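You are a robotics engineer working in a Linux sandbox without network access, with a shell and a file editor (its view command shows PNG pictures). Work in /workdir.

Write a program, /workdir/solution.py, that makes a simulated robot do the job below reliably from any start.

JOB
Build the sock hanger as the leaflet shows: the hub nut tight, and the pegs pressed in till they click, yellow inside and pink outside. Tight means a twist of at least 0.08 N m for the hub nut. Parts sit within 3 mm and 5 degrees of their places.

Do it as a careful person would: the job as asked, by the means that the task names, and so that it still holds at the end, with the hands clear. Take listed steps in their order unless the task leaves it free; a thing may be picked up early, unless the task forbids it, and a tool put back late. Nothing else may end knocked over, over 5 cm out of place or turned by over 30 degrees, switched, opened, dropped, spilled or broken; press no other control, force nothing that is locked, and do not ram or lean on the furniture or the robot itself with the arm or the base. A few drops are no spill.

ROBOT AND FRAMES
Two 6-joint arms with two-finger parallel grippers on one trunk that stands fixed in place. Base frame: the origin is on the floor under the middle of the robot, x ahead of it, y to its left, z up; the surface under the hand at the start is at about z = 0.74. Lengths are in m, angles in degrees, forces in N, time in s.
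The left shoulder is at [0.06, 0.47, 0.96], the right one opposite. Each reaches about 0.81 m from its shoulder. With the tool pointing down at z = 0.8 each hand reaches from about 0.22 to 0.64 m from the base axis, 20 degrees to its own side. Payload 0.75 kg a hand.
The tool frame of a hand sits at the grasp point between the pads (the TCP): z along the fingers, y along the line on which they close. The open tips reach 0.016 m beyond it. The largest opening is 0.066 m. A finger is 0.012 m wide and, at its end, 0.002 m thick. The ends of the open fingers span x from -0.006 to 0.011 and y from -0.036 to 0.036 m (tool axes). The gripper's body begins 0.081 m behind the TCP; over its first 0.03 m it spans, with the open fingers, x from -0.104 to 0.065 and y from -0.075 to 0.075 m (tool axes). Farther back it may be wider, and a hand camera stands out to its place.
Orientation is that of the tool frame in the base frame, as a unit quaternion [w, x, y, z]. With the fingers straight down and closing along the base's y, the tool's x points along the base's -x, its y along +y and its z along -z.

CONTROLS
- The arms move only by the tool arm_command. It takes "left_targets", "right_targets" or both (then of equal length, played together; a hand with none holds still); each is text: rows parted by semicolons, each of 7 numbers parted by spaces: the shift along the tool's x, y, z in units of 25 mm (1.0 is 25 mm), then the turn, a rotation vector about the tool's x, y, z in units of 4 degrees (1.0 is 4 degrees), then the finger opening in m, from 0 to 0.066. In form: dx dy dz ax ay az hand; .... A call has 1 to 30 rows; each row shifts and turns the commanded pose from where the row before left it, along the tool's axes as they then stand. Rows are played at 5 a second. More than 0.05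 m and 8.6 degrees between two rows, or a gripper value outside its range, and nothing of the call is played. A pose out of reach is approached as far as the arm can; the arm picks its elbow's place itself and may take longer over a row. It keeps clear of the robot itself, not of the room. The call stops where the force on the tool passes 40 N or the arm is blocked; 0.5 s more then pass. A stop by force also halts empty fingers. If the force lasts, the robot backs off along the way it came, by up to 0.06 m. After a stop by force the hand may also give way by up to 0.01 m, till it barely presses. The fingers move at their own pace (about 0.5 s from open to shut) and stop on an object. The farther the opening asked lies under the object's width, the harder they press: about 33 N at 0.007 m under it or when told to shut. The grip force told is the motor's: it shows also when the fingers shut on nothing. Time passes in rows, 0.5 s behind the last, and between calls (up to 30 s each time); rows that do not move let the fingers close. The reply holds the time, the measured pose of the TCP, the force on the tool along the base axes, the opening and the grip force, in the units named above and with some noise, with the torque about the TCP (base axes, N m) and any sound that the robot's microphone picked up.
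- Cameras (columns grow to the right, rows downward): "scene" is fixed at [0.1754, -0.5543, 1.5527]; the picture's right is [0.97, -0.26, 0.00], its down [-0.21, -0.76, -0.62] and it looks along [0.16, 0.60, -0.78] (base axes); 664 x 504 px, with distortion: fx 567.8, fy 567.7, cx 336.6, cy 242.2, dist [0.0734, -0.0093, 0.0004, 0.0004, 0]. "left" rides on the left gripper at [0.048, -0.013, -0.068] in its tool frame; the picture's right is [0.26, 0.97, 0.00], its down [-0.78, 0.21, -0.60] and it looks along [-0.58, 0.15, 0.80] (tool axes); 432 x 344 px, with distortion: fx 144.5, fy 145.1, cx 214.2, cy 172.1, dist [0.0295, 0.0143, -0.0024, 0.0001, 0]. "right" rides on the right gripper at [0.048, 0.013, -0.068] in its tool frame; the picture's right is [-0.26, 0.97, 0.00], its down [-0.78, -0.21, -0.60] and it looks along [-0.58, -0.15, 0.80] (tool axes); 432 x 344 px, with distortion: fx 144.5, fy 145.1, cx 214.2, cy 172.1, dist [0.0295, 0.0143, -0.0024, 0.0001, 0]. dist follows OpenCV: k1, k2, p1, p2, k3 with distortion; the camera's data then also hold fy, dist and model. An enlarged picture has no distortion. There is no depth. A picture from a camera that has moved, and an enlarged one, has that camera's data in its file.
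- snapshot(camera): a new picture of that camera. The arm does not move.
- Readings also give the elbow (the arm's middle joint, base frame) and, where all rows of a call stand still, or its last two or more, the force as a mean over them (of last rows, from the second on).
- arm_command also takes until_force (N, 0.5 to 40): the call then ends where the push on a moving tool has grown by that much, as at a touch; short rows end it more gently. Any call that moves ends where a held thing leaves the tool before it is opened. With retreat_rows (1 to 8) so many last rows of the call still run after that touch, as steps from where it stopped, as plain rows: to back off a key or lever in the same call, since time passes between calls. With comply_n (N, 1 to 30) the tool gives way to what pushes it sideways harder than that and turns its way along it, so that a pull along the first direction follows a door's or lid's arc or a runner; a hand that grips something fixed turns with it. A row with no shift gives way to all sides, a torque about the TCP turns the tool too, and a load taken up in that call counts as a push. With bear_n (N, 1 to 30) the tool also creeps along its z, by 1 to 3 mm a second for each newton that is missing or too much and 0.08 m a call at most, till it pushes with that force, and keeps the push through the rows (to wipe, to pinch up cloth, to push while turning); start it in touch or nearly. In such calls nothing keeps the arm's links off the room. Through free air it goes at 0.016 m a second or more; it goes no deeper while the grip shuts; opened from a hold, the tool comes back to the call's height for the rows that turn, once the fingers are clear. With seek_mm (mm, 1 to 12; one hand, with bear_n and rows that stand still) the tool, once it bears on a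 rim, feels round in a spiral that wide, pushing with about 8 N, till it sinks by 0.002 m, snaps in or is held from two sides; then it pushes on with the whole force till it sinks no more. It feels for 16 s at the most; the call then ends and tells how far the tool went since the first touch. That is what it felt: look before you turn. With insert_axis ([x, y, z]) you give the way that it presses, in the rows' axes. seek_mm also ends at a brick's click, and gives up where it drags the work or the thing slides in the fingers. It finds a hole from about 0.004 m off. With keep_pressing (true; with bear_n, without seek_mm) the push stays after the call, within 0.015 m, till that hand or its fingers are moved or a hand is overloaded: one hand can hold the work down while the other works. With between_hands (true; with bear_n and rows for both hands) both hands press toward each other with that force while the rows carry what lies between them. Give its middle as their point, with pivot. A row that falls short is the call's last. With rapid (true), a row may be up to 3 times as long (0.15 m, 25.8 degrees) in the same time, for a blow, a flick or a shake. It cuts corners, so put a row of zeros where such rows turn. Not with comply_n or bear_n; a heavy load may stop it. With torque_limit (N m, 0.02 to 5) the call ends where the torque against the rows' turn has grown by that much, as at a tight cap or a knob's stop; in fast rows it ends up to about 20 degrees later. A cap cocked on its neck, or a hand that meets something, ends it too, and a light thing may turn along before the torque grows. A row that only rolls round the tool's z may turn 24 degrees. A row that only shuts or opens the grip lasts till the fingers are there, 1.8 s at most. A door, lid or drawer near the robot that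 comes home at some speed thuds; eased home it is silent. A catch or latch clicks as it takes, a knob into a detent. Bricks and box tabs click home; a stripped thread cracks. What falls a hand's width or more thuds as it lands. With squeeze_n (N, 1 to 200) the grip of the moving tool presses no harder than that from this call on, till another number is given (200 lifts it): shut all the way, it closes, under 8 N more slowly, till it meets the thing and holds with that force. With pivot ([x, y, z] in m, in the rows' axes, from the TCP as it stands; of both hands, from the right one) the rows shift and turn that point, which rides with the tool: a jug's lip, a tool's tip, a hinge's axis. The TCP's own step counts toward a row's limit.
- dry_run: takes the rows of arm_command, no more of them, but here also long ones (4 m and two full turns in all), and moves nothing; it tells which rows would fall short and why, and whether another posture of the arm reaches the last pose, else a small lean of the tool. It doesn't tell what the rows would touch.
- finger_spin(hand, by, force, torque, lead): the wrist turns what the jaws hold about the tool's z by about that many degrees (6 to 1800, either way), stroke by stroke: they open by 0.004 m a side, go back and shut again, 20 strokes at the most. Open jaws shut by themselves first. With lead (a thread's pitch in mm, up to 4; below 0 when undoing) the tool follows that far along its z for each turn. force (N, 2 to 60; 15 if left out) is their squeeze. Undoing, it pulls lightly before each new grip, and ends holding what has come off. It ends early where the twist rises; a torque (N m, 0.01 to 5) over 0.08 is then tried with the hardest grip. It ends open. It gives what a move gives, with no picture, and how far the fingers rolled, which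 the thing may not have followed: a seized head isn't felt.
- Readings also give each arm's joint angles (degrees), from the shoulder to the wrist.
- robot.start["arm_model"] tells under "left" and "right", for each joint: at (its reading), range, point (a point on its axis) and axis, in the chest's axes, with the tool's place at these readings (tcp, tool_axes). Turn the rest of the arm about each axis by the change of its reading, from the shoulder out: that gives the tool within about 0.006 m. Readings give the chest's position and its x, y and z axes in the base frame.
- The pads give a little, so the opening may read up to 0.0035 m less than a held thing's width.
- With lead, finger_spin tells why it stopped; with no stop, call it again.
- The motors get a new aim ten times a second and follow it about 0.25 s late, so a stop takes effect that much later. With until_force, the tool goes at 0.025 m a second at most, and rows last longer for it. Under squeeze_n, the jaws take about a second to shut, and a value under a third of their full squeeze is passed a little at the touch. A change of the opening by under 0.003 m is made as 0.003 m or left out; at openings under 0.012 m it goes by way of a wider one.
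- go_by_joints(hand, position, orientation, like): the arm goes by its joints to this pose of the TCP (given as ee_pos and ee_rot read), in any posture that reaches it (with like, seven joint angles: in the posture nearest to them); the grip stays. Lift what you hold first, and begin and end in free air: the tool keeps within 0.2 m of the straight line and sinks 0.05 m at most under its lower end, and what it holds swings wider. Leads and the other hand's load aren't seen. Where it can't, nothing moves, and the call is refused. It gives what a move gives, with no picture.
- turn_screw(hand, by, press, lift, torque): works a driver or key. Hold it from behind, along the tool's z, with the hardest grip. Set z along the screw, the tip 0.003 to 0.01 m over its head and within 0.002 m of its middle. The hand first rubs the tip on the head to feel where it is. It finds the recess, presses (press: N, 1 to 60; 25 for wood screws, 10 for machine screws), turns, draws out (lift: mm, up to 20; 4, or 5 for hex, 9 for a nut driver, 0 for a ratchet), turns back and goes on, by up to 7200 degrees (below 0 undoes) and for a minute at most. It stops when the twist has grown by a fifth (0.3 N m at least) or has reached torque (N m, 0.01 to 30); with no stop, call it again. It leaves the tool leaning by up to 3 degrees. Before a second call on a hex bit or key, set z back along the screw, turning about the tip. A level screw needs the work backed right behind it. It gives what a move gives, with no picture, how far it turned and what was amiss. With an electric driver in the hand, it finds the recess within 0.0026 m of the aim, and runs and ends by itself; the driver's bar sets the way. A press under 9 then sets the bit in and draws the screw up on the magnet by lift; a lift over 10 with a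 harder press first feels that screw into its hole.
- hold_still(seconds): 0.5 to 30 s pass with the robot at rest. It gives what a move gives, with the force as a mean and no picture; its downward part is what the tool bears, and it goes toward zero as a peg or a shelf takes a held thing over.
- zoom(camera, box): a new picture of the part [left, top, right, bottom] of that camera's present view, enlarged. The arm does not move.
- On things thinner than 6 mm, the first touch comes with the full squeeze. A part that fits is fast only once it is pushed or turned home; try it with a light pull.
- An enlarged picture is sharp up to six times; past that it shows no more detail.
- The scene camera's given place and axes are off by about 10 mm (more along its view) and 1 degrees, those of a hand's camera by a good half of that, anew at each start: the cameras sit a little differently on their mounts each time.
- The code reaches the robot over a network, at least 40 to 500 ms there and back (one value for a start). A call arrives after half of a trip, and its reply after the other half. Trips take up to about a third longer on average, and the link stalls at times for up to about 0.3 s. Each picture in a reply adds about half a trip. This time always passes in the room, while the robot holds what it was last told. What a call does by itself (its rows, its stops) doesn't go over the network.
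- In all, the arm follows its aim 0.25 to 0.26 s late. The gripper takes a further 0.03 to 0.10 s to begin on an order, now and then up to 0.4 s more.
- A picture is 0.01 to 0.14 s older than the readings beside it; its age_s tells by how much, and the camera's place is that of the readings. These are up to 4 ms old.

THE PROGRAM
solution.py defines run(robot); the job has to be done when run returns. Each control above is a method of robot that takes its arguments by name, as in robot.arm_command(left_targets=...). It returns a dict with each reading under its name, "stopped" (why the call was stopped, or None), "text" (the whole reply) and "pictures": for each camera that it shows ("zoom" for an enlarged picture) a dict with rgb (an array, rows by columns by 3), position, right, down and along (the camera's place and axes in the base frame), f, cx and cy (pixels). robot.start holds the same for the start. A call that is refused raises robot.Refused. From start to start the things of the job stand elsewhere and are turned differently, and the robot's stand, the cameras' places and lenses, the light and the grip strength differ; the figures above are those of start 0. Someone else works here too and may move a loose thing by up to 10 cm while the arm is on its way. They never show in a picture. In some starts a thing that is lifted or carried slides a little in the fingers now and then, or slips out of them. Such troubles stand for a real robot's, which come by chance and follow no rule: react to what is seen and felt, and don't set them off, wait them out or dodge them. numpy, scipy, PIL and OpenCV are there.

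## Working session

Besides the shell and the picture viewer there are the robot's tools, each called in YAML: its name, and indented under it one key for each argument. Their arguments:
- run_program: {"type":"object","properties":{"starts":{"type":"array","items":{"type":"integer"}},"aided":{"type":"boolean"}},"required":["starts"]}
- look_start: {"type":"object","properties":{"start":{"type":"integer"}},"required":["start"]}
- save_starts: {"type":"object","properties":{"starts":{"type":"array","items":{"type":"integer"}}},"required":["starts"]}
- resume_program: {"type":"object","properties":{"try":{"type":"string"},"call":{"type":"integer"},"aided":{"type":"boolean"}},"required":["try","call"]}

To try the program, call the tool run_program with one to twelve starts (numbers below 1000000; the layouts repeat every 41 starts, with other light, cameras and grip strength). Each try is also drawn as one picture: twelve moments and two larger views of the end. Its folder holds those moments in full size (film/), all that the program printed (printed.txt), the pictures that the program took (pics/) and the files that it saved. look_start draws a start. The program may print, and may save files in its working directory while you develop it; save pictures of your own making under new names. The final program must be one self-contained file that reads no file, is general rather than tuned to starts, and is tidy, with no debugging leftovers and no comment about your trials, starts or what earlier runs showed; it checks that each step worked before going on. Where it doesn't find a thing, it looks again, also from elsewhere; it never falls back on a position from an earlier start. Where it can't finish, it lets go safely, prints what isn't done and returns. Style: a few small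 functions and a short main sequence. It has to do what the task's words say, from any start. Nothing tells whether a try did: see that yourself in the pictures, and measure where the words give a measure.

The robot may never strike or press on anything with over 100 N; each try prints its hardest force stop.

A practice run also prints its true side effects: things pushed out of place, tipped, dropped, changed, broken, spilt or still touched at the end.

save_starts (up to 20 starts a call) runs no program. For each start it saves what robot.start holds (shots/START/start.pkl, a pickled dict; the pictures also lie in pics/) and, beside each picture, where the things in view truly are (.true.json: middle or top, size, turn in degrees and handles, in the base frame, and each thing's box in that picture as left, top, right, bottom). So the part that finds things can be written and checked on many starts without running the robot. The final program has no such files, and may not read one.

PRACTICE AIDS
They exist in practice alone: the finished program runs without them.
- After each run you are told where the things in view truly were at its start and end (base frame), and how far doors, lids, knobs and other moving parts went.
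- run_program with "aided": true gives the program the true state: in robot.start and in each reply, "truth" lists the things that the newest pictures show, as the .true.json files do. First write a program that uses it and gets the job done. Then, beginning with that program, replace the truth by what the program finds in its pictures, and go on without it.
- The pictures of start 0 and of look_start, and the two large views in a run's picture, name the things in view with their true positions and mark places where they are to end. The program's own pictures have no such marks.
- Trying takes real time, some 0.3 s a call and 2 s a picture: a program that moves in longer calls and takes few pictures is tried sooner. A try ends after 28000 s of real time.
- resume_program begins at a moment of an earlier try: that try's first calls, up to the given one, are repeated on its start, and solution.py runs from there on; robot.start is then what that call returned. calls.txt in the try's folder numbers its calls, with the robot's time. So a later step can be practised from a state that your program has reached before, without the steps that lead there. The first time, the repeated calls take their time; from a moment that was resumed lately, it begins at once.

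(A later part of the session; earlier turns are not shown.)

```bash
cd /workdir && cat src/c_hand.py src/d_things.py
```

```text
# ---------------------------------------------------------------- hands

TIP = pose(3.6, 0, 16, lean=(180, 0, 0))
BODY = np.array([(x, y, 97) for x in np.linspace(-104, 65, 5) for y in np.linspace(-75, 75, 5)] + [(48, 0, 72)])
TABLE, STAND = 740., 245.
STIFFNESS = 200e3


class Hand:
    """One arm. Its poses are those of the hand frame, corrected for the tilt that its readings miss."""
    reply = None

    def __init__(self, robot, side):
        self.robot, self.side, self.sign = robot, side, 1 if side == 'left' else -1
        self.shoulder = np.array([60., 470 * self.sign, 960])
        self.gap, self.tilt, self.wood = 66, np.eye(3), None
        self.held, self.origin, self.clicked = None, None, False
        data = robot.start['pictures'][side]
        self.f, self.centre = data['f'], np.array([data['cx'], data['cy']])
        self.size = np.array(data['rgb'].shape[1::-1])
        Hand.reply = robot.start
        self.camera = inv(self.at()) @ frame(np.c_[data['right'], data['down'], data['along']],
                                             1000 * np.array(data['position']))

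    def read(self, name):
        return np.array(Hand.reply[f'{self.side}_{name}'])

    def width(self):
        return 1000 * float(self.read('finger_gap'))

    def load(self):
        return self.read('contact_force')[2]

    def bearing(self, T):
        return heading(T[:3, 3] - self.shoulder)

    def distance(self, points):
        return norm(np.asarray(points)[..., :2] - self.shoulder[:2], axis=-1)

    def toil(self, points, spread=0):
        """How hard it is to work straight down within this distance of these places."""
        return (abs(self.distance(points) - 420) + spread - 125).clip(0) + (STAND + spread - points[..., 0]).clip(0)

    def roll(self, T):
        return wrap(yaw_of(T) - self.bearing(T) - 180)

    def skew(self, T):
        Z = rot([0, 0, self.bearing(T)])
        return Z @ self.tilt @ Z.T

    def at(self):
        T = frame(Rotation.from_quat(np.roll(self.read('ee_rot'), -1)).as_matrix(), 1000 * self.read('ee_pos'))
        return frame(self.skew(T) @ T[:3, :3], T[:3, 3]) @ TIP

    def as_read(self, T):
        tool = T @ inv(TIP)
        tool[:3, :3] = self.skew(tool).T @ tool[:3, :3]
        return tool

    def straighten(self, T):
        """Learns the hand's tilt from a thing that lies flat on the table, and returns that thing's pose anew."""
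        before = self.at()
        Z = rot([0, 0, self.bearing(before)])
        self.tilt = Z.T @ rot(-lean_of(T)) @ Z @ self.tilt
        return level(self.at() @ inv(before) @ T)

    def stretch(self, T):
        """How far the arm has to reach out for this pose; it ends at 606 and gets unsteady before that."""
        x, y, z = carried(self.as_read(T), [0, 0, -200]) - self.shoulder
        return max(norm([x, y, z]), 302 + norm([np.hypot(x, y) - 302, min(z - 47, 0)]))

    def leaned(self, T, lean):
        """The pose with its wrist tipped toward the shoulder or, for a negative lean, away from the robot's stand."""
        return frame(rot(rot([0, 0, self.bearing(T) * (lean > 0)]) @ [0, -lean, 0]) @ T[:3, :3], T[:3, 3])

    def viewpoint(self, T, distance):
        """A pose that has this place in view; for far places the hand leans, so that the arm stays bent."""
        lean = np.clip((self.distance(T[:3, 3]) - 530) / 7, 0, 45)
        return self.leaned(pose(*T[:2, 3], TABLE, self.bearing(T)), lean) @ pose(-60, 0, distance + 1.3 * lean, 180)

    def strained(self, force):
        """The pose to ask for so that the soft joints press straight down by this much more."""
        T = self.at()
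        for joint in (1000 * self.read('elbow'), self.shoulder):
            bend = np.degrees(np.cross(T[:3, 3] - joint, [0, 0, -force]) / STIFFNESS)
            T = pose(*joint, lean=bend) @ pose(*-joint) @ T
        return T

    def rows(self, goals, step):
        """Steps in the tool's own axes that lead through the goals; the wrist rolls the way that avoids its stop."""
        poses = [self.at()]
        for goal in goals:
            start = poses[-1]
            turn = np.clip(self.roll(goal), -172, 172) + self.bearing(goal) - self.roll(start) - self.bearing(start)
            tip = lean_of(goal) - lean_of(start)
            n = int(np.ceil(max(1, norm((goal - start)[:3, 3]) / step, (abs(turn) + norm(tip)) / 8)))
            poses += [pose(*(start + t * (goal - start))[:3, 3], yaw_of(start) + t * turn, lean_of(start) + t * tip)
                      for t in np.arange(1, n + 1) / n]
        tools = [self.as_read(T) for T in poses]
        return [six(inv(a) @ b) for a, b in zip(tools, tools[1:])]

    def targets(self, rows):
        return {f'{self.side}_targets': ';'.join(
            ' '.join(f'{v:.4f}' for v in (*row[:3] / 25, *row[3:] / 4, self.gap / 1000)) for row in rows)}

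    def can_reach(self, T):
        row = six(inv(self.as_read(self.at())) @ self.as_read(T))
        return 'every row is in reach' in self.robot.dry_run(**self.targets([row]))['text']

    def play(self, rows, **options):
        """False if the call was stopped."""
        for i in range(0, len(rows), 30):
            Hand.reply = self.robot.arm_command(**self.targets(rows[i:i + 30]), **options)
            self.clicked |= 'snap' in Hand.reply['text']
            if Hand.reply['stopped']:
                return False
        return True

    def move(self, *goals, step=30):
        return self.play(self.rows(goals, step))

    def travel(self, goal, clear=125):
        """Goes to the goal over the tops of the things on the table."""
        for _ in range(3):
            ends = [self.at(), goal]
            over = [raised(T, max(0, TABLE + clear - T[2, 3])) for T in ends]
            over = [pose(*rot([0, 0, self.bearing(T)]) @ [min(0, 570 - self.stretch(T)), 0, 0]) @ T for T in over]
            if self.move(*over * int(norm((ends[1] - ends[0])[:2, 3]) > 25), goal):
                return
        raise Trouble(f'the {self.side} arm is blocked')

    def land(self, goal, rise=16):
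        """Comes down on the goal, always from the same side, so that the joints' friction acts alike each time."""
        aside = pose(*rot([0, 0, self.bearing(goal)]) @ [3, 7, rise + 2])
        self.move(aside @ goal, raised(goal, rise), goal, step=4)

    def press(self, force):
        """Presses down until a click is heard or the force is reached."""
        for _ in range(int(force / 2) + 2):
            if self.clicked or self.load() > force or not self.move(self.strained(min(3, 38 - self.load())), step=4):
                return

    def unload(self):
        for _ in range(4):
            if self.load() > 3:
                self.move(self.strained(-.8 * self.load()), step=5)

    def lift(self, height):
        """Takes up the joints' friction first, so that the hand rises straight."""
        self.unload()
        start = self.at()
        for _ in range(5):
            if self.at()[2, 3] < start[2, 3] + .7:
                self.move(self.strained(-3), step=5)
        self.move(raised(start, min(height, 14)), step=4)
        if height > 14:
            self.move(raised(start, height), step=12)

    def grip(self, gap):
        self.gap = gap
        self.play([np.zeros(6)] * 2)

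    def let_go(self, rise):
        self.unload()
        self.grip(min(66, self.width() + 18))
        self.held = None
        self.lift(rise)

    def look(self, points=None):
        """A picture enlarged to these points, or the whole view, taken once the hand is at rest."""
        for _ in range(8):
            before, Hand.reply = self.at(), self.robot.hold_still(seconds=.5)
            if norm((self.at() - before)[:3, 3]) < 1.5:
                break
        corners = np.r_[0, 0, self.size]
        if points is not None:
            X = carried(inv(self.at() @ self.camera), points)
            at = (self.centre + self.f * X[:, :2] / X[:, 2:].clip(10)).clip(0, self.size)
            half = self.size * np.clip((np.ptp(at, axis=0) / self.size).max(), .17, 1) / 2
            middle = ((at.min(0) + at.max(0)) / 2).clip(half, self.size - half)
            corners = np.r_[middle - half, middle + half]
        reply = self.robot.zoom(camera=self.side, box=[int(round(v)) for v in corners])
        Hand.reply = {**Hand.reply, **reply}
        picture = Picture(reply['pictures']['zoom'], self.at() @ self.camera, self.wood)
        self.wood = picture.wood
        return picture

    def blockers(self):
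        held = [(self.held.shape, self.at() @ self.held.place)] if self.held else []
        return [(fingers(self.width(), 70), self.at())] + held

    def find_fingers(self):
        """Measures where the camera really sits, from the outline of the fingers. False if they do not show."""
        self.grip(62)
        picture = self.look(carried(self.at(), box(-20, 20, 50, -10, 20)))
        picture.image = picture.image.max(2, keepdims=True).repeat(3, 2).clip(75, 135) * 2
        T, match = fit(picture, [Part(fingers(self.width(), 30))], [self.at()], reach=22, give=[0, 0, 0, 300, 300, 300])
        found = match > .35 and norm((T - self.at())[:3, 3]) < 25
        if found:
            self.camera = inv(T) @ picture.eye
        return found

    def find_held(self, picture, reach=0):
        """Measures how the held part sits between the fingers."""
        held, here = self.held, self.at()
        T, held.match = fit(picture, [Part(held.shape)], [here @ held.place], self.blockers()[:1], reach,
                            held.give, here @ held.home)
        if held.match > .45:
            held.place = inv(here) @ T


# ---------------------------------------------------------------- things

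FLAT, FREE, GRIPPED = [0, 0, 0, 200, 200, 0], [0, 0, 0, 3, 3, 0], [0, 20, 0, 30, 1, 30]
SWINGS, STANDS, SCREWED = [2e3] * 5 + [0], [60, 60, 600, 60, 60, 2], [2e3, 2e3, 0, 2e3, 2e3, 2e3]
ANY_YAW = range(0, 360, 12)
SPINE = np.array([(x, 0, 8) for x in range(0, 111, 10)])


class Thing:
    """A model that lies on the table, and where it was seen last."""
    give, least, enough = FLAT, .55, 150

    def __init__(self, name, parts, colour, area, yaws=ANY_YAW):
        self.name, self.parts, self.colour, self.area, self.yaws = name, parts, colour, area, yaws
        self.pose, self.match, self.seen_by, self.beside = None, 0., None, []

    def where(self, part):
        return self.pose @ part.place

    def corners(self, margin=0, part=None):
        points = np.vstack([carried(self.where(p), p.shape.corners) for p in ([part] if part else self.parts)])
        return np.vstack([points + shift for shift in ring(margin, 0, n=4)])

    def pegs(self, colours=tuple(PEGS)):
        return [part for part in self.parts if part.shape.colour in colours]

    def possible(self, T):
        return abs(T[2, 3] - TABLE) < 40 and norm(lean_of(T)) < 16

    def refit(self, hand, picture, reach=0, yaws=(0,), give=FLAT, least=0):
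        """Moves the model to where the picture shows it. False if it does not show there."""
        guesses, places = [self.pose @ pose(yaw=yaw) for yaw in yaws], [part.place for part in self.parts]
        T, self.match = fit(picture, self.parts, guesses, hand.blockers() + self.beside, reach, give, None, self.enough)
        if self.match < max(least, self.least) or not self.possible(T):
            for part, place in zip(self.parts, places):
                part.place = place
            return False
        self.pose = hand.straighten(T) if give is FREE else level(T)
        return True

    def search(self, hand):
        """Looks for the thing round its last place, then closely. False if it is not there."""
        picture = hand.look(self.corners(120))
        found = any(self.refit(hand, picture, reach, self.yaws, self.give, .6) for reach in (35, 110))
        return found and self.confirm(hand, hand.look(self.corners(12)))

    def confirm(self, hand, picture):
        return self.refit(hand, picture, give=self.give)


class Arm(Thing):
    """A loose arm. Its two ends look nearly alike."""
    least, enough = .6, 220

    def __init__(self, hanger):
        super().__init__('arm', [Part(ARM, pose(-55))], 'teal', 2300, range(0, 180, 12))
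        self.beside, self.seated = [(ARM, hanger.where(arm)) for arm in hanger.arms], hanger.spokes()

    def possible(self, T):
        return super().possible(T) and gap_to(carried(T @ pose(-55), SPINE), self.seated).mean() > 18

    def confirm(self, hand, picture):
        return self.refit(hand, picture, yaws=(0, 180))


class Hanger(Thing):
    """The hub with all that has been put on it."""
    give = FREE

    def __init__(self):
        super().__init__('hub', [Part(HUB)], 'white', 7500)

    @property
    def arms(self):
        return [part for part in self.parts if part.shape is ARM]

    @property
    def handle(self):
        """The part by which it is carried: the nut once that is on, else the hub."""
        return next((part for part in self.parts if part.shape is NUT), self.parts[0])

    def free_seats(self):
        return [seat for seat in SEATS if not any(arm.home is seat for arm in self.arms)]

    def free_arms(self, colour):
        return [arm for arm in self.arms if not any(peg.parent is arm for peg in self.pegs([colour]))]

    def swings(self):
        return np.array([yaw_of(inv(arm.home) @ arm.place) for arm in self.arms])

    def spokes(self):
        return np.reshape([carried(self.where(arm), SPINE) for arm in self.arms], (-1, 3))

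    def refit(self, hand, picture, reach=0, yaws=(0,), give=FLAT, least=0):
        before, places = self.pose, [part.place for part in self.parts]
        if len(yaws) > 1:
            guesses = [before @ pose(yaw=yaw) for yaw in yaws]
            self.pose, reach = level(fit(picture, self.parts, guesses, hand.blockers(), reach, FLAT, None, self.enough)[0]), 0
            self.find_hook(picture)
            self.find_swings(picture)
        if super().refit(hand, picture, reach, (0,), give, least):
            return True
        self.pose = before
        for part, place in zip(self.parts, places):
            part.place = place
        return False

    def find_hook(self, picture):
        hook = np.array([(x, 0, 3) for x in range(50, 90, 5)] + [(x, y, 3) for x, y in HOOK[1:]])
        turned = np.array([carried(self.pose @ pose(yaw=yaw), hook) for yaw in range(360)])
        shares = gaussian_filter1d(picture.sample(picture.masks['white'], turned).mean(1), 1.5, mode='wrap')
        if shares.max() > .3:
            self.pose = self.pose @ pose(yaw=shares.argmax())

    def find_swings(self, picture):
        coloured = picture.masks['teal'] | picture.masks['peg']
        strip = np.array([[(x, y, 15.5) for x in range(20, 116, 4)] for y in (-4, 0, 4)])
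        for arm in self.arms:
            places = [arm.place] + [arm.rest() @ pose(yaw=swing) for swing in range(-16, 17, 2)]
            shares = [picture.sample(coloured, carried(self.pose @ place, strip)).mean() for place in places]
            if max(shares) > shares[0] + .1:
                arm.place = places[np.argmax(shares)]
        for peg in self.pegs():
            peg.place = peg.rest()


class Board(Thing):
    """The pegs that still stand in their board."""
    least, enough = .35, 0

    @property
    def give(self):
        return FREE if len(self.parts) > 5 else FLAT

    def __init__(self):
        pegs = [Part(PEGS['yellow'], raised(slot, BOARD_TOP), STANDS) for slot in SLOTS]
        super().__init__('peg board', pegs, 'peg', 1e5, range(0, 180, 10))

    def confirm(self, hand, picture):
        if not self.refit(hand, picture, give=self.give, least=.6):
            return False
        self.parts = [peg for peg in self.parts if not peg.match < .35]
        for peg in self.parts:
            top = carried(self.where(peg), box(-2, 2, 4, 52, 62))[None]
            shares = {colour: picture.sample(picture.masks[colour], top).mean() for colour in PEGS}
            if max(shares.values()) > .5:
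                peg.shape = PEGS[max(shares, key=shares.get)]
        return True
```

```bash
cd /workdir && cat src/e_table.py src/f_handling.py
```

```text
# ---------------------------------------------------------------- the table

CELL = 5
GRID = np.stack(np.meshgrid(np.arange(150, 850, CELL), np.arange(-600, 700, CELL), [TABLE + 8], indexing='ij'), -1)[:, :, 0]
PLATE = np.array([(x, y, 0) for x in range(-78, 79, 13) for y in range(-96, 97, 12)])


def disc(diameter):
    return cv2.getStructuringElement(cv2.MORPH_ELLIPSE, (diameter // CELL | 1,) * 2)


class Table:
    """The two hands and what they know of the table: its free top, the patches of colour on it, and the things."""

    def __init__(self, robot):
        self.hands = self.left, self.right = Hand(robot, 'left'), Hand(robot, 'right')
        self.hanger, self.board = Hanger(), Board()
        self.nut = Thing('nut', [Part(NUT)], 'white', 5000, (0,))
        self.patches, self.top, self.room = [], {}, None

    def park(self, hand):
        rest = pose(290, 450 * hand.sign, 1000, 180)
        if norm((hand.at() - rest)[:3, 3]) > 50:
            hand.travel(rest, 150)

    def use(self, hand):
        for other in self.hands:
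            if other is not hand:
                self.park(other)
        return hand

    def survey(self, hands, shift=0):
        """Charts the table from three places a hand. What is not wood and wider than any part is no free table top."""
        self.patches = []
        for hand in hands:
            self.top[hand] = np.zeros(GRID.shape[:2], bool)
            self.use(hand).gap = 0 if hand.held else 66
            for x, y, lean in ((310, 230, 0), (360, 200, 17), (400, 170, 30)):
                hand.travel(pose(x, (y + shift) * hand.sign, 1030, 180 - 15 * hand.sign, (0, -lean, 0)))
                self.top[hand] |= self.chart(hand.look())

    def chart(self, picture):
        wood = np.pad(picture.sample(~np.any(list(picture.masks.values()), 0), GRID) > .5, 15).astype(np.uint8)
        top = cv2.morphologyEx(cv2.morphologyEx(wood, cv2.MORPH_OPEN, disc(15)), cv2.MORPH_CLOSE, disc(125))[15:-15, 15:-15] > 0
        for colour, height in (('white', 0), ('teal', 0), ('peg', 45)):
            coloured = picture.sample(picture.masks[colour], GRID + (0, 0, height)) > .5
            count, labels = cv2.connectedComponents((top & coloured).astype(np.uint8))
            self.patches += [(colour, GRID[labels == k]) for k in range(1, count) if (labels == k).sum() > 30]
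        return top

    def cells(self, colour):
        return [cells for c, cells in self.patches if c == colour]

    def measure_room(self):
        """How far each cell is from the leaflet, the robot's stand and the sides of the area that the parts lie in."""
        parts = np.vstack([self.loose_arms(), self.plate(), self.hanger.corners(), self.nut.corners()])
        low, high = parts.min(0) - 55, parts.max(0) + 55
        top = np.any(list(self.top.values()), 0) & (GRID[..., :2] > low[:2]).all(2) & (GRID[..., 1] < high[1])
        top |= gap_to(GRID, parts) < 15
        self.room = gap_to(GRID, GRID[~top])

    def pegs(self):
        return np.reshape([thing.where(peg)[:3, 3] for thing in (self.board, self.hanger) for peg in thing.pegs()], (-1, 3))

    def plate(self):
        return carried(self.board.pose, PLATE)

    def loose_arms(self):
        """The teal cells that do not belong to the hanger."""
        patches = [cells[gap_to(cells, self.hanger.spokes()) > 26] for cells in self.cells('teal')]
        return np.vstack([cells for cells in patches if len(cells) > 30] + [np.zeros((0, 3))])

    def clutter(self, thing):
        """Points of all that is in the way of this thing, but for the loose arms."""
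        loose = [self.hanger] + [self.nut] * (self.hanger.handle.shape is not NUT)
        return np.vstack([self.plate()] + [other.corners() for other in loose if other is not thing])

    def best_place(self, thing, radius, cost):
        """The place with room for the thing at which the cost, given for each cell, is least."""
        room = np.minimum(self.room, gap_to(GRID, self.clutter(thing)))
        total = cost + 3 * (radius - room).clip(0) + .1 * (radius + 30 - room).clip(0)
        return GRID[np.unravel_index(total.argmin(), total.shape)][:2], total

    def candidates(self, thing):
        """The places of the patches that may be the thing, the most likely first."""
        patches = self.cells(thing.colour)
        if thing is self.board and patches:
            patches = [np.vstack(patches)] + patches
        if thing is self.nut:
            patches = [cells for cells in patches if gap_to(cells, self.hanger.corners()).mean() > 22]
        patches.sort(key=lambda cells: abs(np.log(len(cells) * CELL ** 2 / thing.area)))
        return [pose(*np.median(cells, 0)[:2], TABLE) for cells in patches]

    def inspect(self, thing, place, hand=None):
        """Goes to look for the thing round this place."""
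        if hand is None or hand.distance(place[:3, 3]) > 760:
            hand = min(self.hands, key=lambda hand: hand.distance(place[:3, 3]))
        before, thing.pose = thing.pose, place
        self.use(hand).gap = 0 if hand.held else 66
        for _ in range(3):
            place = thing.pose
            hand.travel(hand.viewpoint(place, 150 + 8 * min(len(thing.parts) - 1, 8)))
            found = thing.search(hand)
            if norm((thing.pose - place)[:2, 3]) < 45:
                break
        thing.pose, thing.seen_by = (thing.pose, hand) if found else (before, None)
        return found

    def find(self, thing, hand=None):
        """Unless the thing's place is sure, looks where it was last, then wherever a fresh survey suggests."""
        if thing.seen_by and hand in (thing.seen_by, None):
            return
        if thing.pose is not None and self.inspect(thing, thing.pose, hand):
            return
        for shift in (0, -70, 70):
            if thing.pose is not None or shift:
                self.survey(self.hands, shift)
            tried = np.zeros((0, 3))
            for place in self.candidates(thing):
                if len(tried) < 4 and gap_to(place[:3, 3], tried) > 50:
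                    tried = np.vstack([tried, place[:3, 3]])
                    if self.inspect(thing, place, hand):
                        return
        raise Trouble(f'the {thing.name} is not to be seen')


# ---------------------------------------------------------------- handling

class Hold:
    """How a kind of part is taken: the width that the fingers read, the height that clears it, and the grips."""

    def __init__(self, width, hover, grips):
        self.width, self.hover, self.grips = width, hover, grips


AROUND = range(0, 360, 20)
HOLDS = {ARM: Hold(10.9, 22, [pose(38, 0, 3.5, 180), pose(38, 0, 3.5), pose(75, 0, 3.5, 180), pose(75, 0, 3.5)]),
         HUB: Hold(10.2, 20, [pose(0, 0, 19.5, yaw) for yaw in AROUND]),
         NUT: Hold(29.7, 20, [pose(yaw=yaw) @ pose(3.6, 0, 9) for yaw in AROUND]),
         **{peg: Hold(10.9, 60, [pose(0, 0, 10, 180) @ pose(lean=(0, pitch, 0)) for pitch in (0, 7, -7, 14, -14, 20, -20)])
            for peg in PEGS.values()}}
LEANS = (0, 8, 16, 24, 32, 40, 46, -10, -20, -30)


def effort(hand, T, pegs):
    """0 for an easy pose of the hand, more for an awkward one, and infinite if it is out of reach or collides."""
    stretch, body = hand.stretch(T), carried(T, BODY)
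    if stretch > 590 or body[:, 2].min() < TABLE + 15 or (gap_to(body[body[:, 2] < TABLE + 84], pegs) < 30).any():
        return np.inf
    roll, cramped = abs(hand.roll(T)), max(0, STAND - carried(T, [0, 0, 70])[0], 240 - hand.distance(T[:3, 3]))
    return max(0, stretch - 552) ** 2 / 25 + 3 * max(0, roll - 165) + roll / 100 + 2 * cramped + norm(lean_of(T)) / 2


def plan(table, hands, start, grips, goals, leans=(0,)):
    """The easiest way to move a part from its start to one of the goals, each given with its cost.

    Returns the cost, the hand, its pose in the part's frame and the number of the goal, or None.
    """
    options, pegs = [], table.pegs()
    for hand, grip, lean in itertools.product(hands, grips, leans):
        T = hand.leaned(start @ grip, lean)
        T = raised(T, 14 * abs(T[2, 1]))
        cost, grip = effort(hand, T, pegs) + 60 * abs(T[2, 1]), inv(start) @ T
        if cost < np.inf and abs(T[2, 1]) < .4:
            costs = np.array([cost + extra + effort(hand, goal @ grip, pegs) for extra, goal in goals])
            options.append((costs.min(), hand, grip, costs))
    for cost, hand, grip, costs in sorted(options, key=lambda option: option[0])[:20]:
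        if cost < np.inf and table.use(hand).can_reach(start @ grip):
            for k in costs.argsort()[:3]:
                if costs[k] < np.inf and hand.can_reach(goals[k][1] @ grip):
                    return costs[k], hand, grip, k
    return None


def hover(hand, thing, part, goal, height):
    """Comes down on the goal, which is tied to the thing, and looks twice on the way."""
    hand.travel(raised(goal(), height + 35))
    if thing.refit(hand, hand.look(thing.corners(45, part)), 20):
        hand.land(raised(goal(), height))
        if thing.refit(hand, hand.look(thing.corners(30, part)), 6):
            return hand.land(goal(), rise=height)
    raise Trouble(f'the {thing.name} is not where it was')


def approach(hand, thing, part, grip):
    """Brings the open fingers down round the part and shuts them."""
    hold = HOLDS[part.shape]
    hand.gap = hold.width + 19
    hover(hand, thing, part, lambda: level(thing.where(part)) @ grip, hold.hover)
    hand.grip(0)
    if abs(hand.width() - hold.width) > 3.5:
        hand.let_go(hold.hover + 20)
        raise Trouble(f'the fingers missed the {thing.name}')


def take(hand, thing, part, grip):
    approach(hand, thing, part, grip)
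    hand.held = Part(part.shape, inv(grip), GRIPPED)
    hand.origin, thing.seen_by = level(thing.where(part)), None
    hand.held.place = inv(hand.at()) @ hand.origin
    hand.lift(HOLDS[part.shape].hover + 25)
    check_held(hand)


def check_held(hand):
    if abs(hand.width() - HOLDS[hand.held.shape].width) > 3.5:
        hand.held = None
        raise Trouble('a part slipped out of the fingers')


def put(hand, goal):
    """Sets the held part down on the table."""
    goal = goal @ inv(hand.held.home)
    hand.travel(raised(goal, 25))
    check_held(hand)
    for depth in (0, 4, 8, 12):
        hand.move(raised(goal, -depth), step=4)
        if hand.at()[2, 3] > goal[2, 3] - depth + 3:
            break
    hand.let_go(40)


def bring(table, thing, part, radius, place, yaws):
    """Moves the thing to the place. If neither hand can, it goes between the hands, from where the other can."""
    arms = table.loose_arms()
    arms = arms[gap_to(arms, carried(thing.where(part), part.shape.points)) > 25]
    between = np.maximum(*(hand.toil(GRID) for hand in table.hands)) + 3 * (radius - gap_to(GRID, arms)).clip(0)
    for place, yaws in ((place, yaws), (table.best_place(thing, radius, between)[0], range(0, 360, 45))):
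        goals = [pose(*place, thing.pose[2, 3], yaw) for yaw in yaws]
        outline, others = carried(inv(thing.pose), thing.corners()), np.vstack([arms, table.clutter(thing)])
        goals = [(4 * max(0, 25 - gap_to(carried(goal, outline), others).min()), goal @ part.place) for goal in goals]
        choice = plan(table, table.hands, thing.where(part), HOLDS[part.shape].grips, goals, LEANS)
        if choice:
            _, hand, grip, k = choice
            take(table.use(hand), thing, part, grip)
            thing.pose = goals[k][1] @ inv(part.place)
            return put(hand, goals[k][1])
    raise Trouble(f'the {thing.name} is out of reach')


def compare(hand, hanger, part, reach=0):
    """The held part's offset from its seat, from one picture of both."""
    check_held(hand)
    toward = pose(*(hanger.pose @ part.rest())[:3, 3], yaw_of(hand.at()))
    picture = hand.look(carried(toward, box(-45, 75, 55, 0, 20)))
    hand.find_held(picture)
    if not hanger.refit(hand, picture, reach, give=FREE if reach else FLAT):
        raise Trouble('the hanger is not where it was')
    return six(inv(hanger.pose @ part.rest()) @ hand.at() @ hand.held.place)[:3]


def insert(hand, hanger, part, contact):
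    """Lowers the held part till it has entered its seat, which it first meets at the height of contact."""
    def goal(height):
        return raised(level(hanger.pose @ part.rest()), contact + height) @ inv(hand.held.place)

    hand.travel(goal(45))
    compare(hand, hanger, part, 15)
    hand.land(goal(12))
    compare(hand, hanger, part)
    for nudge in [(0, 0, 0)] * 2 + list(ring(1, 0, n=4)):
        hand.land(pose(*nudge) @ goal(-4), rise=22)
        offset = compare(hand, hanger, part)
        if offset[2] > contact - 2.5 and norm(offset[:2]) < 2:
            hand.press(hand.load() + 4)
            offset = compare(hand, hanger, part)
        if offset[2] < contact - 2 and norm(offset[:2]) < 2.5:
            return offset[2]
        hand.lift(14)
    raise Trouble('a part does not go into its seat')


def leave(hand, hanger, part):
    """Lets go of the held part, and counts it to the hanger if a picture shows it in its seat."""
    hand.let_go(HOLDS[part.shape].hover + 20)
    hanger.parts.append(part)
    picture = hand.look(hanger.corners(50, part))
    if not hanger.refit(hand, picture, 8) or not part.match > .4:
        hanger.parts.remove(part)
        raise Trouble('a part did not stay in its seat')
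```

```bash
cd /workdir && cat src/g_job.py; cat build.sh; cat dev/log.py dev/res.py dev/o.py dev/t.py dev/ed.py
```

```text
# ---------------------------------------------------------------- the job

def persist(step, table, *arguments, tries=6):
    """Repeats a step that ran into trouble, after putting back what is held and doubting all places."""
    for left in reversed(range(tries)):
        try:
            return step(table, *arguments)
        except Trouble as trouble:
            if not left:
                raise
            print(f'{trouble}; trying again')
        for thing in (table.hanger, table.board, table.nut):
            thing.seen_by = None
        for hand in table.hands:
            if hand.held:
                hand.lift(50)
                if hand.held.shape.colour not in PEGS:
                    put(hand, hand.origin)


def look_round(table):
    """Finds the cameras' places, the hands' tilt, the parts and the free room."""
    for hand in table.hands:
        for y in (200, 330, 80):
            table.use(hand).travel(pose(340, y * hand.sign, 960, 180))
            if hand.find_fingers():
                break
        else:
            raise Trouble(f'the {hand.side} camera does not show its fingers')
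    table.survey(table.hands[::-1])
    table.find(table.hanger, table.left)
    table.find(table.board, table.right)
    table.survey(table.hands[::-1])
    table.find(table.nut)
    table.measure_room()


def cell_of(T):
    return tuple(((T[:2, 3] - GRID[0, 0, :2]) / CELL).round().astype(int).clip(0, np.array(GRID.shape[:2]) - 1))


def place_hub(table):
    """Brings the hub to where the left hand reaches all its pins and the arms have room."""
    hand, hanger = table.left, table.hanger
    for moves in range(4):
        table.find(hanger, hand if hand.distance(hanger.pose[:3, 3]) < 600 else None)
        table.survey([hand])
        near = gap_to(GRID, table.loose_arms())
        cost = 2 * hand.toil(GRID, 65) + .1 * (160 - near).clip(0) + 3 * (65 - near).clip(0)
        place, costs = table.best_place(hanger, 160, cost)
        rolls = [abs(hand.roll(hanger.pose @ seat @ HOLDS[ARM].grips[0])) for seat in hanger.free_seats()]
        if costs[cell_of(hanger.pose)] < costs.min() + (90 if hanger.arms or moves else 50) and max(rolls) < 168:
            return
        bring(table, hanger, hanger.handle, 90, place, hand.bearing(pose(*place)) + np.arange(0, 360, 60))
    raise Trouble('the hub does not get to a place with room')


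def fetch(table, thing, radius, grips, goals):
    """Takes the thing with the left hand from straight above, after bringing it nearer if need be.

    Returns the number of the goal that this grip suits best.
    """
    hand, part = table.left, thing.parts[0]
    for _ in range(4):
        choice = plan(table, [hand], thing.where(part), grips, goals)
        if choice and hand.stretch(thing.where(part) @ choice[2]) < 575:
            table.find(thing, hand)
            take(hand, thing, part, choice[2])
            return choice[3]
        arms = np.vstack([table.loose_arms(), table.hanger.corners()])
        cost = 2 * hand.toil(GRID, radius / 2) + 3 * (radius - gap_to(GRID, arms)).clip(0)
        place = table.best_place(thing, radius, cost + .05 * norm(GRID[..., :2] - thing.pose[:2, 3], axis=2))[0]
        bring(table, thing, part, radius, place, hand.bearing(pose(*place)) + np.arange(-135, 136, 45))
        table.find(thing, hand)
    raise Trouble(f'the {thing.name} does not get within reach')


def find_arm(table):
    """A loose arm: first those that lie in the hanger's way, then those that are easiest to reach."""
    arm = Arm(table.hanger)
    for shift in (0, -70, 70):
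        if shift:
            table.survey(table.hands[::-1], shift)
        cells = table.loose_arms()
        for _ in range(4):
            if len(cells):
                away = norm(cells[:, :2] - table.hanger.pose[:2, 3], axis=1).clip(0, 170)
                around = norm(cells - cells[(away + .05 * table.left.distance(cells)).argmin()], axis=1) < 70
                if table.inspect(arm, pose(*cells[around].mean(0)[:2], TABLE), table.left):
                    return arm
                cells = cells[~around]
    raise Trouble('no loose arm is to be seen')


def seat_arm(table):
    hand, hanger = table.left, table.hanger
    place_hub(table)
    arm, others, seats = find_arm(table), table.loose_arms(), hanger.free_seats()
    others = others[gap_to(others, carried(arm.where(arm.parts[0]), SPINE)) > 30]
    goals = [(5 * max(0, 40 - gap_to(carried(hanger.pose @ seat, SPINE), others).min()), hanger.pose @ seat) for seat in seats]
    part = Part(ARM, seats[fetch(table, arm, 70, HOLDS[ARM].grips[:1], goals)], SWINGS)
    height = insert(hand, hanger, part, 10.2)
    hand.move(raised(hand.at(), -1.5 - height), step=2.5)
    if compare(hand, hanger, part)[2] > 2.5:
        raise Trouble('the arm does not go down on its pin')
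    leave(hand, hanger, part)


def screw(hand, angle, force, **options):
    """Turns the held nut clockwise while pressing on it. False if the turn was stopped."""
    n = int(np.ceil(angle / 22.5))
    return hand.play([np.zeros(6)] * 4 + [np.r_[np.zeros(5), angle / n]] * n, bear_n=force, **options)


def start_nut(table):
    """Sets the nut on the post, where its thread catches."""
    hand, hanger = table.left, table.hanger
    table.find(hanger, hand)
    table.find(table.nut)
    table.patches = []
    fetch(table, table.nut, 60, HOLDS[NUT].grips, [(0, hanger.pose @ pose(0, 0, NUT_HOME, yaw)) for yaw in AROUND])
    yaw = hand.bearing(hanger.pose) + 180 - yaw_of(hanger.pose @ inv(hand.held.home))
    part = Part(NUT, pose(0, 0, NUT_HOME, yaw), SCREWED)
    part.place = raised(part.home, insert(hand, hanger, part, 13.7))
    screw(hand, 150, 8)
    leave(hand, hanger, part)


def tighten_nut(table):
    """Screws the nut down until the hanger, pressed hard on the table, turns along with it."""
    hand, hanger = table.left, table.hanger
    nut = hanger.handle
    for _ in range(16):
        table.find(hanger, hand)
        yaw = hand.bearing(hanger.pose) + 180 + 150 - yaw_of(hanger.where(nut))
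        approach(hand, hanger, nut, pose(yaw=yaw) @ HOLDS[NUT].grips[0])
        before, height = yaw_of(hanger.pose), nut.place[2, 3] - NUT_HOME
        turned = screw(hand, 300, 14, torque_limit=.12)
        twist, roll = hand.read('ft_torque')[2], hand.roll(hand.at())
        hand.let_go(30)
        hanger.seen_by = None
        table.find(hanger, hand)
        print('  stroke', turned, round(roll), round(height, 1), round(nut.place[2, 3] - NUT_HOME, 1), twist, round(wrap(yaw_of(hanger.pose) - before)))
        if height < 1.2 and (not turned or abs(wrap(yaw_of(hanger.pose) - before)) > 25):
            return
    raise Trouble('the nut does not get tight')


def choose_site(table):
    """The hand that is to set the pegs, and the place where it has the hanger's holes within reach."""
    options, turning = [], 3 * np.minimum(*(hand.toil(GRID) for hand in table.hands))
    for hand in table.hands:
        cost = turning + .3 * hand.toil(GRID, 90) + 2 * (hand.distance(GRID) - 610).clip(0)
        place, costs = table.best_place(table.hanger, 165, cost)
        options.append((costs.min() + 2 * max(0, hand.distance(table.pegs()).max() - 560), hand, place))
    return min(options, key=lambda option: option[0])[1:]


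def turn_hanger(table, hand, place, colour):
    """Sets the hanger down at the place, turned so that its empty holes of this colour are easy to reach."""
    hanger, grip = table.hanger, HOLDS[PEGS[colour]].grips[0]
    yaws = hand.bearing(pose(*place)) + np.arange(0, 360, 60)
    scores = np.array([sum(min(40, effort(hand, pose(*place, TABLE, yaw) @ arm.home @ HOLES[colour] @ grip, np.zeros((0, 3))))
                           for arm in hanger.free_arms(colour)) for yaw in yaws])
    bring(table, hanger, hanger.handle, 150, place, yaws[scores < scores.min() + 5])


def fetch_peg(table, hand, place, colour):
    """Takes the nearest peg of this colour, with a grip that suits one of the empty holes."""
    hanger, board = table.hanger, table.board
    for turns in range(4):
        table.find(hanger, hand if hand.distance(hanger.pose[:3, 3]) < 620 else None)
        table.find(board, hand)
        if not board.pegs([colour]):
            raise Trouble(f'no {colour} peg is left in the board')
        peg = min(board.pegs([colour]), key=lambda peg: hand.distance(board.where(peg)[:3, 3]))
        goals = [(0, hanger.where(arm) @ HOLES[colour]) for arm in hanger.free_arms(colour)]
        flips = [pose(), pose(yaw=180)]
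        choices = [plan(table, [hand], level(board.where(peg)) @ flip, HOLDS[peg.shape].grips, goals) for flip in flips]
        costs = [choice[0] if choice else np.inf for choice in choices]
        if min(costs) < 25 + 40 * turns:
            k = np.argmin(costs)
            peg.home, peg.place = peg.home @ flips[k], peg.place @ flips[k]
            take(hand, board, peg, choices[k][2])
            board.parts.remove(peg)
            board.seen_by = hand
            return
        turn_hanger(table, hand, place, colour)
    raise Trouble(f'no {colour} peg and hole are within reach')


def set_peg(table, hand, place, colour):
    hanger = table.hanger
    if not hand.held:
        fetch_peg(table, hand, place, colour)
    table.find(hanger, hand)
    parts = [Part(PEGS[colour], HOLES[colour], STANDS, arm) for arm in hanger.free_arms(colour)]
    choice = plan(table, [hand], hand.at() @ hand.held.home, [inv(hand.held.home)], [(0, hanger.where(part)) for part in parts])
    if not choice:
        raise Trouble(f'no hole for the {colour} peg is within reach')
    part = parts[choice[3]]
    hand.clicked = False
    insert(hand, hanger, part, 11.6)
    hand.press(36)
    print('  peg', colour, hand.clicked, hand.load())
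    if not hand.clicked:
        raise Trouble('a peg did not click')
    leave(hand, hanger, part)


def align_arms(table):
    """Pushes each arm that has swung aside back to the middle of its slot, by closing a finger on one of its pegs."""
    hanger = table.hanger
    for _ in range(18):
        hanger.seen_by = None
        table.find(hanger)
        swings = hanger.swings()
        arm, swing = hanger.arms[abs(swings).argmax()], swings[abs(swings).argmax()]
        if abs(swing) < .9:
            return
        place = arm.home @ pose(yaw=swing - np.clip(swing, -9, 9))
        grips = [pose(x, -2 * np.sign(swing), 62, yaw) for x in (110, 55) for yaw in (180, 0)]
        choice = plan(table, table.hands, hanger.pose @ place, grips, [(0, hanger.pose @ place)], LEANS[:4])
        if not choice:
            raise Trouble('an arm that has swung aside is out of reach')
        _, hand, grip, _ = choice
        table.find(hanger, hand)
        hand.gap = 66
        hover(table.use(hand), hanger, arm, lambda: hanger.pose @ place @ grip, 30)
        hand.grip(16)
        hand.grip(66)
        hand.lift(40)
    raise Trouble('the arms do not stay in line')


def withdraw(table):
    for hand in table.hands:
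        if hand.held:
            hand.lift(50)
            put(hand, hand.origin)
        table.park(hand)


def run(robot):
    table = Table(robot)
    try:
        persist(look_round, table, tries=2)
        for _ in SEATS:
            persist(seat_arm, table)
        persist(start_nut, table)
        persist(tighten_nut, table)
        hand, place = choose_site(table)
        for colour in HOLES:
            for _ in SEATS:
                persist(set_peg, table, hand, place, colour)
        persist(align_arms, table)
    except Trouble as trouble:
        print(f'Not finished: {trouble}.')
    withdraw(table)
#!/bin/sh
# usage: build.sh [experiment]   (no argument: the final program)
if [ -z "$1" ]; then cat src/[a-y]_*.py > solution.py; else cat src/[a-y]_*.py $1 src/z_debug.py > solution.py; fi


def _wrap(name, after=None):
    f = globals()[name]
    def g(*a, **k):
        r = f(*a, **k)
        if after: print(' ', name, 'f%d t%.0f' % (len(FILM), Hand.reply['clock']), *after(r, *a))
        return r
    globals()[name] = g
_wrap('compare', lambda r, h, H, *a: (r, 'q%.2f %.2f' % (h.held.match, H.match), 'F%.0f' % h.load(), six(inv(h.held.home) @ h.held.place)[[0, 2, 4]]))
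_wrap('take', lambda r, h, th, p, g: (h.side, th.name, th.where(p)[:3, 3], 'q%.2f gap %.1f' % (th.match, h.width()), 'lean %.0f' % norm(lean_of(g)), six(inv(h.held.home) @ h.held.place)[:3]))
_wrap('put', lambda r, h, g: (g[:3, 3], round(yaw_of(g))))
_wrap('leave', lambda r, h, H, p: ('q%.2f part %.2f' % (H.match, p.match), six(inv(p.rest()) @ p.place)))
_wrap('choose_site', lambda r, t: (r[0].side, r[1]))
def _save(name):
    f = globals()[name]
    def g(table, *a):
        hs = [dict((k, v) for k, v in h.__dict__.items() if k != 'robot') for h in table.hands]
        STATES.append((name, NCALL[0], pack(table), a and (a[0].side, *a[1:]))); print('==', name, 'call', NCALL[0], 't%.0f' % Hand.reply['clock'])
        return f(table, *a)
    globals()[name] = g
STATES, NCALL = [], [0]
def _shapes(): return dict(hub=HUB, arm=ARM, nut=NUT, **PEGS)
def pack(table):
    name = {id(v): k for k, v in _shapes().items()}
    def parts(t): return [(name[id(p.shape)], p.home.copy(), p.give, t.parts.index(p.parent) if p.parent else None, p.place.copy()) for p in t.parts]
    return dict(hands=[dict(camera=h.camera, tilt=h.tilt, wood=h.wood, gap=h.gap) for h in table.hands], room=table.room, patches=list(table.patches),
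                things=[(t.pose, parts(t)) for t in (table.hanger, table.board, table.nut)])
def unpack(robot, d):
    table = Table(robot); table.room, table.patches = d['room'], d['patches']
    for h, v in zip(table.hands, d['hands']): h.__dict__.update(v)
    for t, (T, parts) in zip((table.hanger, table.board, table.nut), d['things']):
        t.pose, t.parts = T, []
        for n, home, give, parent, place in parts:
            if n == 'arm': home = min(SEATS, key=lambda s: norm(s - home))
            t.parts.append(Part(_shapes()[n], home, give, None if parent is None else t.parts[parent])); t.parts[-1].place = place
    return table
for _n in ('seat_arm', 'start_nut', 'tighten_nut', 'set_peg', 'align_arms'): _save(_n)
_ins = Table.inspect
def _i(self, thing, place, hand=None):
    r = _ins(self, thing, place, hand)
    print(' inspect', thing.name, 'f%d t%.0f' % (len(FILM), Hand.reply['clock']), place[:2, 3], r, 'q%.2f' % thing.match, *((thing.seen_by.side, thing.pose[:3, 3], round(yaw_of(thing.pose))) if r else ()), thing.swings() if thing.name == 'hub' and thing.arms else '')
    return r
Table.inspect = _i
_mr = Table.measure_room
def _m(self):
    _mr(self); im = np.dstack([self.room.clip(0, 200).astype(np.uint8)] * 3)
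    for c, v in (('white', (255, 0, 0)), ('teal', (0, 255, 255)), ('peg', (255, 255, 0))):
        for cells in self.cells(c): i = ((cells[:, :2] - GRID[0, 0, :2]) / CELL).astype(int); im[i[:, 0], i[:, 1]] = v
    FILM.append(cv2.resize(im[::-1, ::-1], (432, 344), interpolation=0)); print('tilts', [np.degrees(Rotation.from_matrix(h.tilt).as_rotvec()) for h in self.hands])
Table.measure_room = _m
#!/usr/bin/env python
"""res.py RUN CALL [experiment file]: builds a solution that goes on from the state saved at that call"""
import sys, glob, pickle, base64, zlib, os
run=sorted(glob.glob(f'/workdir/runs/{sys.argv[1]}*'))[-1]
S=pickle.load(open(run+'/states.pkl','rb')); name,call,d,a=[s for s in S if s[1]==int(sys.argv[2])][0]
code=f'''
import pickle, base64, zlib
SAVED = pickle.loads(zlib.decompress(base64.b64decode({base64.b64encode(zlib.compress(pickle.dumps((name,d,a))))!r})))
NCALL[0] = {call}
'''
code+=open(sys.argv[3]).read() if len(sys.argv)>3 else '''
def run(robot):
    name, d, a = SAVED; table = unpack(robot, d); hanger = table.hanger
    try:
        while hanger.free_seats(): persist(seat_arm, table)
        if hanger.handle.shape is not NUT: persist(start_nut, table)
        if name in ('seat_arm', 'start_nut', 'tighten_nut'): persist(tighten_nut, table)
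        hand, place = (getattr(table, a[0]), a[1]) if a else choose_site(table)
        for colour in HOLES:
            while hanger.free_arms(colour): persist(set_peg, table, hand, place, colour)
        persist(align_arms, table)
    except Trouble as trouble: print(f'Not finished: {trouble}.')
    withdraw(table)
'''
open('/workdir/dev/tmp.py','w').write(open('/workdir/dev/log.py').read()+code); os.system('cd /workdir && ./build.sh dev/tmp.py'); print(os.path.basename(run), name, call)
import glob,json,pickle,time,sys
for f in sorted(glob.glob('/workdir/src/[a-y]_*.py')): exec(open(f).read())
from PIL import Image
np.set_printoptions(precision=1, suppress=True, linewidth=220)
def loadpic(f):
    d=json.load(open(f.replace('.png','.json')));d['rgb']=np.array(Image.open(f).convert('RGB'))
    eye=frame(np.c_[d['right'],d['down'],d['along']],1000*np.array(d['position']));return d,eye
def pics(run):
    P=pickle.load(open(sorted(glob.glob(f'/workdir/runs/{run}*'))[-1]+'/pics.pkl','rb'))
    for d in P: d['rgb']=cv2.imdecode(d['rgb'],1)
    return P
class Fake:
    def __init__(s,d): s.d=d;s.held=None;s.wood=d['wood']
    def at(s): return s.d['at']
    def width(s): return s.d['gap']
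    def straighten(s,T): print('  lean',lean_of(T));return level(T)
    blockers=Hand.blockers
def picture(d):
    p=Picture(d,d['eye'],d['wood']);p.rgb=d['rgb'];return p
run=None
exec(open('/workdir/src/z_debug.py').read().split('_pinit')[0])
def show(n=4):
    o=FILM[:];n=min(n,len(o));o+=[o[0]*0]*(-len(o)%n);cv2.imwrite('/workdir/dev/a.png',np.vstack([np.hstack(o[i:i+n]) for i in range(0,len(o),n)])[:,:,::-1])
_fit=fit
def fit(picture, parts, guesses, blockers=(), *a, **kw):
    T, q = _fit(picture, parts, guesses, blockers, *a, **kw)
    draw(picture, [(p.shape, T @ p.place, (255, 0, 0)) for p in parts] + [(m, P, (0, 0, 255)) for m, P in blockers], 'q%.2f' % q)
    return T, q
import cv2,numpy as np,sys,glob,os
run=sorted(glob.glob('runs/*'+sys.argv[1]))[-1] if not os.path.isdir(sys.argv[1]) else sys.argv[1]
def t(k): a=cv2.imread(f'{run}/f{k//20:02d}.jpg');k%=20;return a[344*(k//4):344*(k//4+1),432*(k%4):432*(k%4+1)]
ks=[]
for a in sys.argv[2:]: ks+=list(range(int(a.split('-')[0]),int(a.split('-')[-1])+1))
o=[t(k) for k in ks];n=min(4,len(o));o+=[o[0]*0]*(-len(o)%n)
cv2.imwrite('dev/a.png',np.vstack([np.hstack(o[i:i+n]) for i in range(0,len(o),n)]))
def sub(f, a, b, n=1):
    f='/workdir/src/'+f; s=open(f).read(); assert a in s, (f,a); open(f,'w').write(s.replace(a,b,n))
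def swap(f, start, end, new):
    """replace from 'start' up to (not including) 'end'"""
    f='/workdir/src/'+f; s=open(f).read(); a=s.index(start); b=s.index(end,a+1) if end else len(s); open(f,'w').write(s[:a]+new+s[b:])
```

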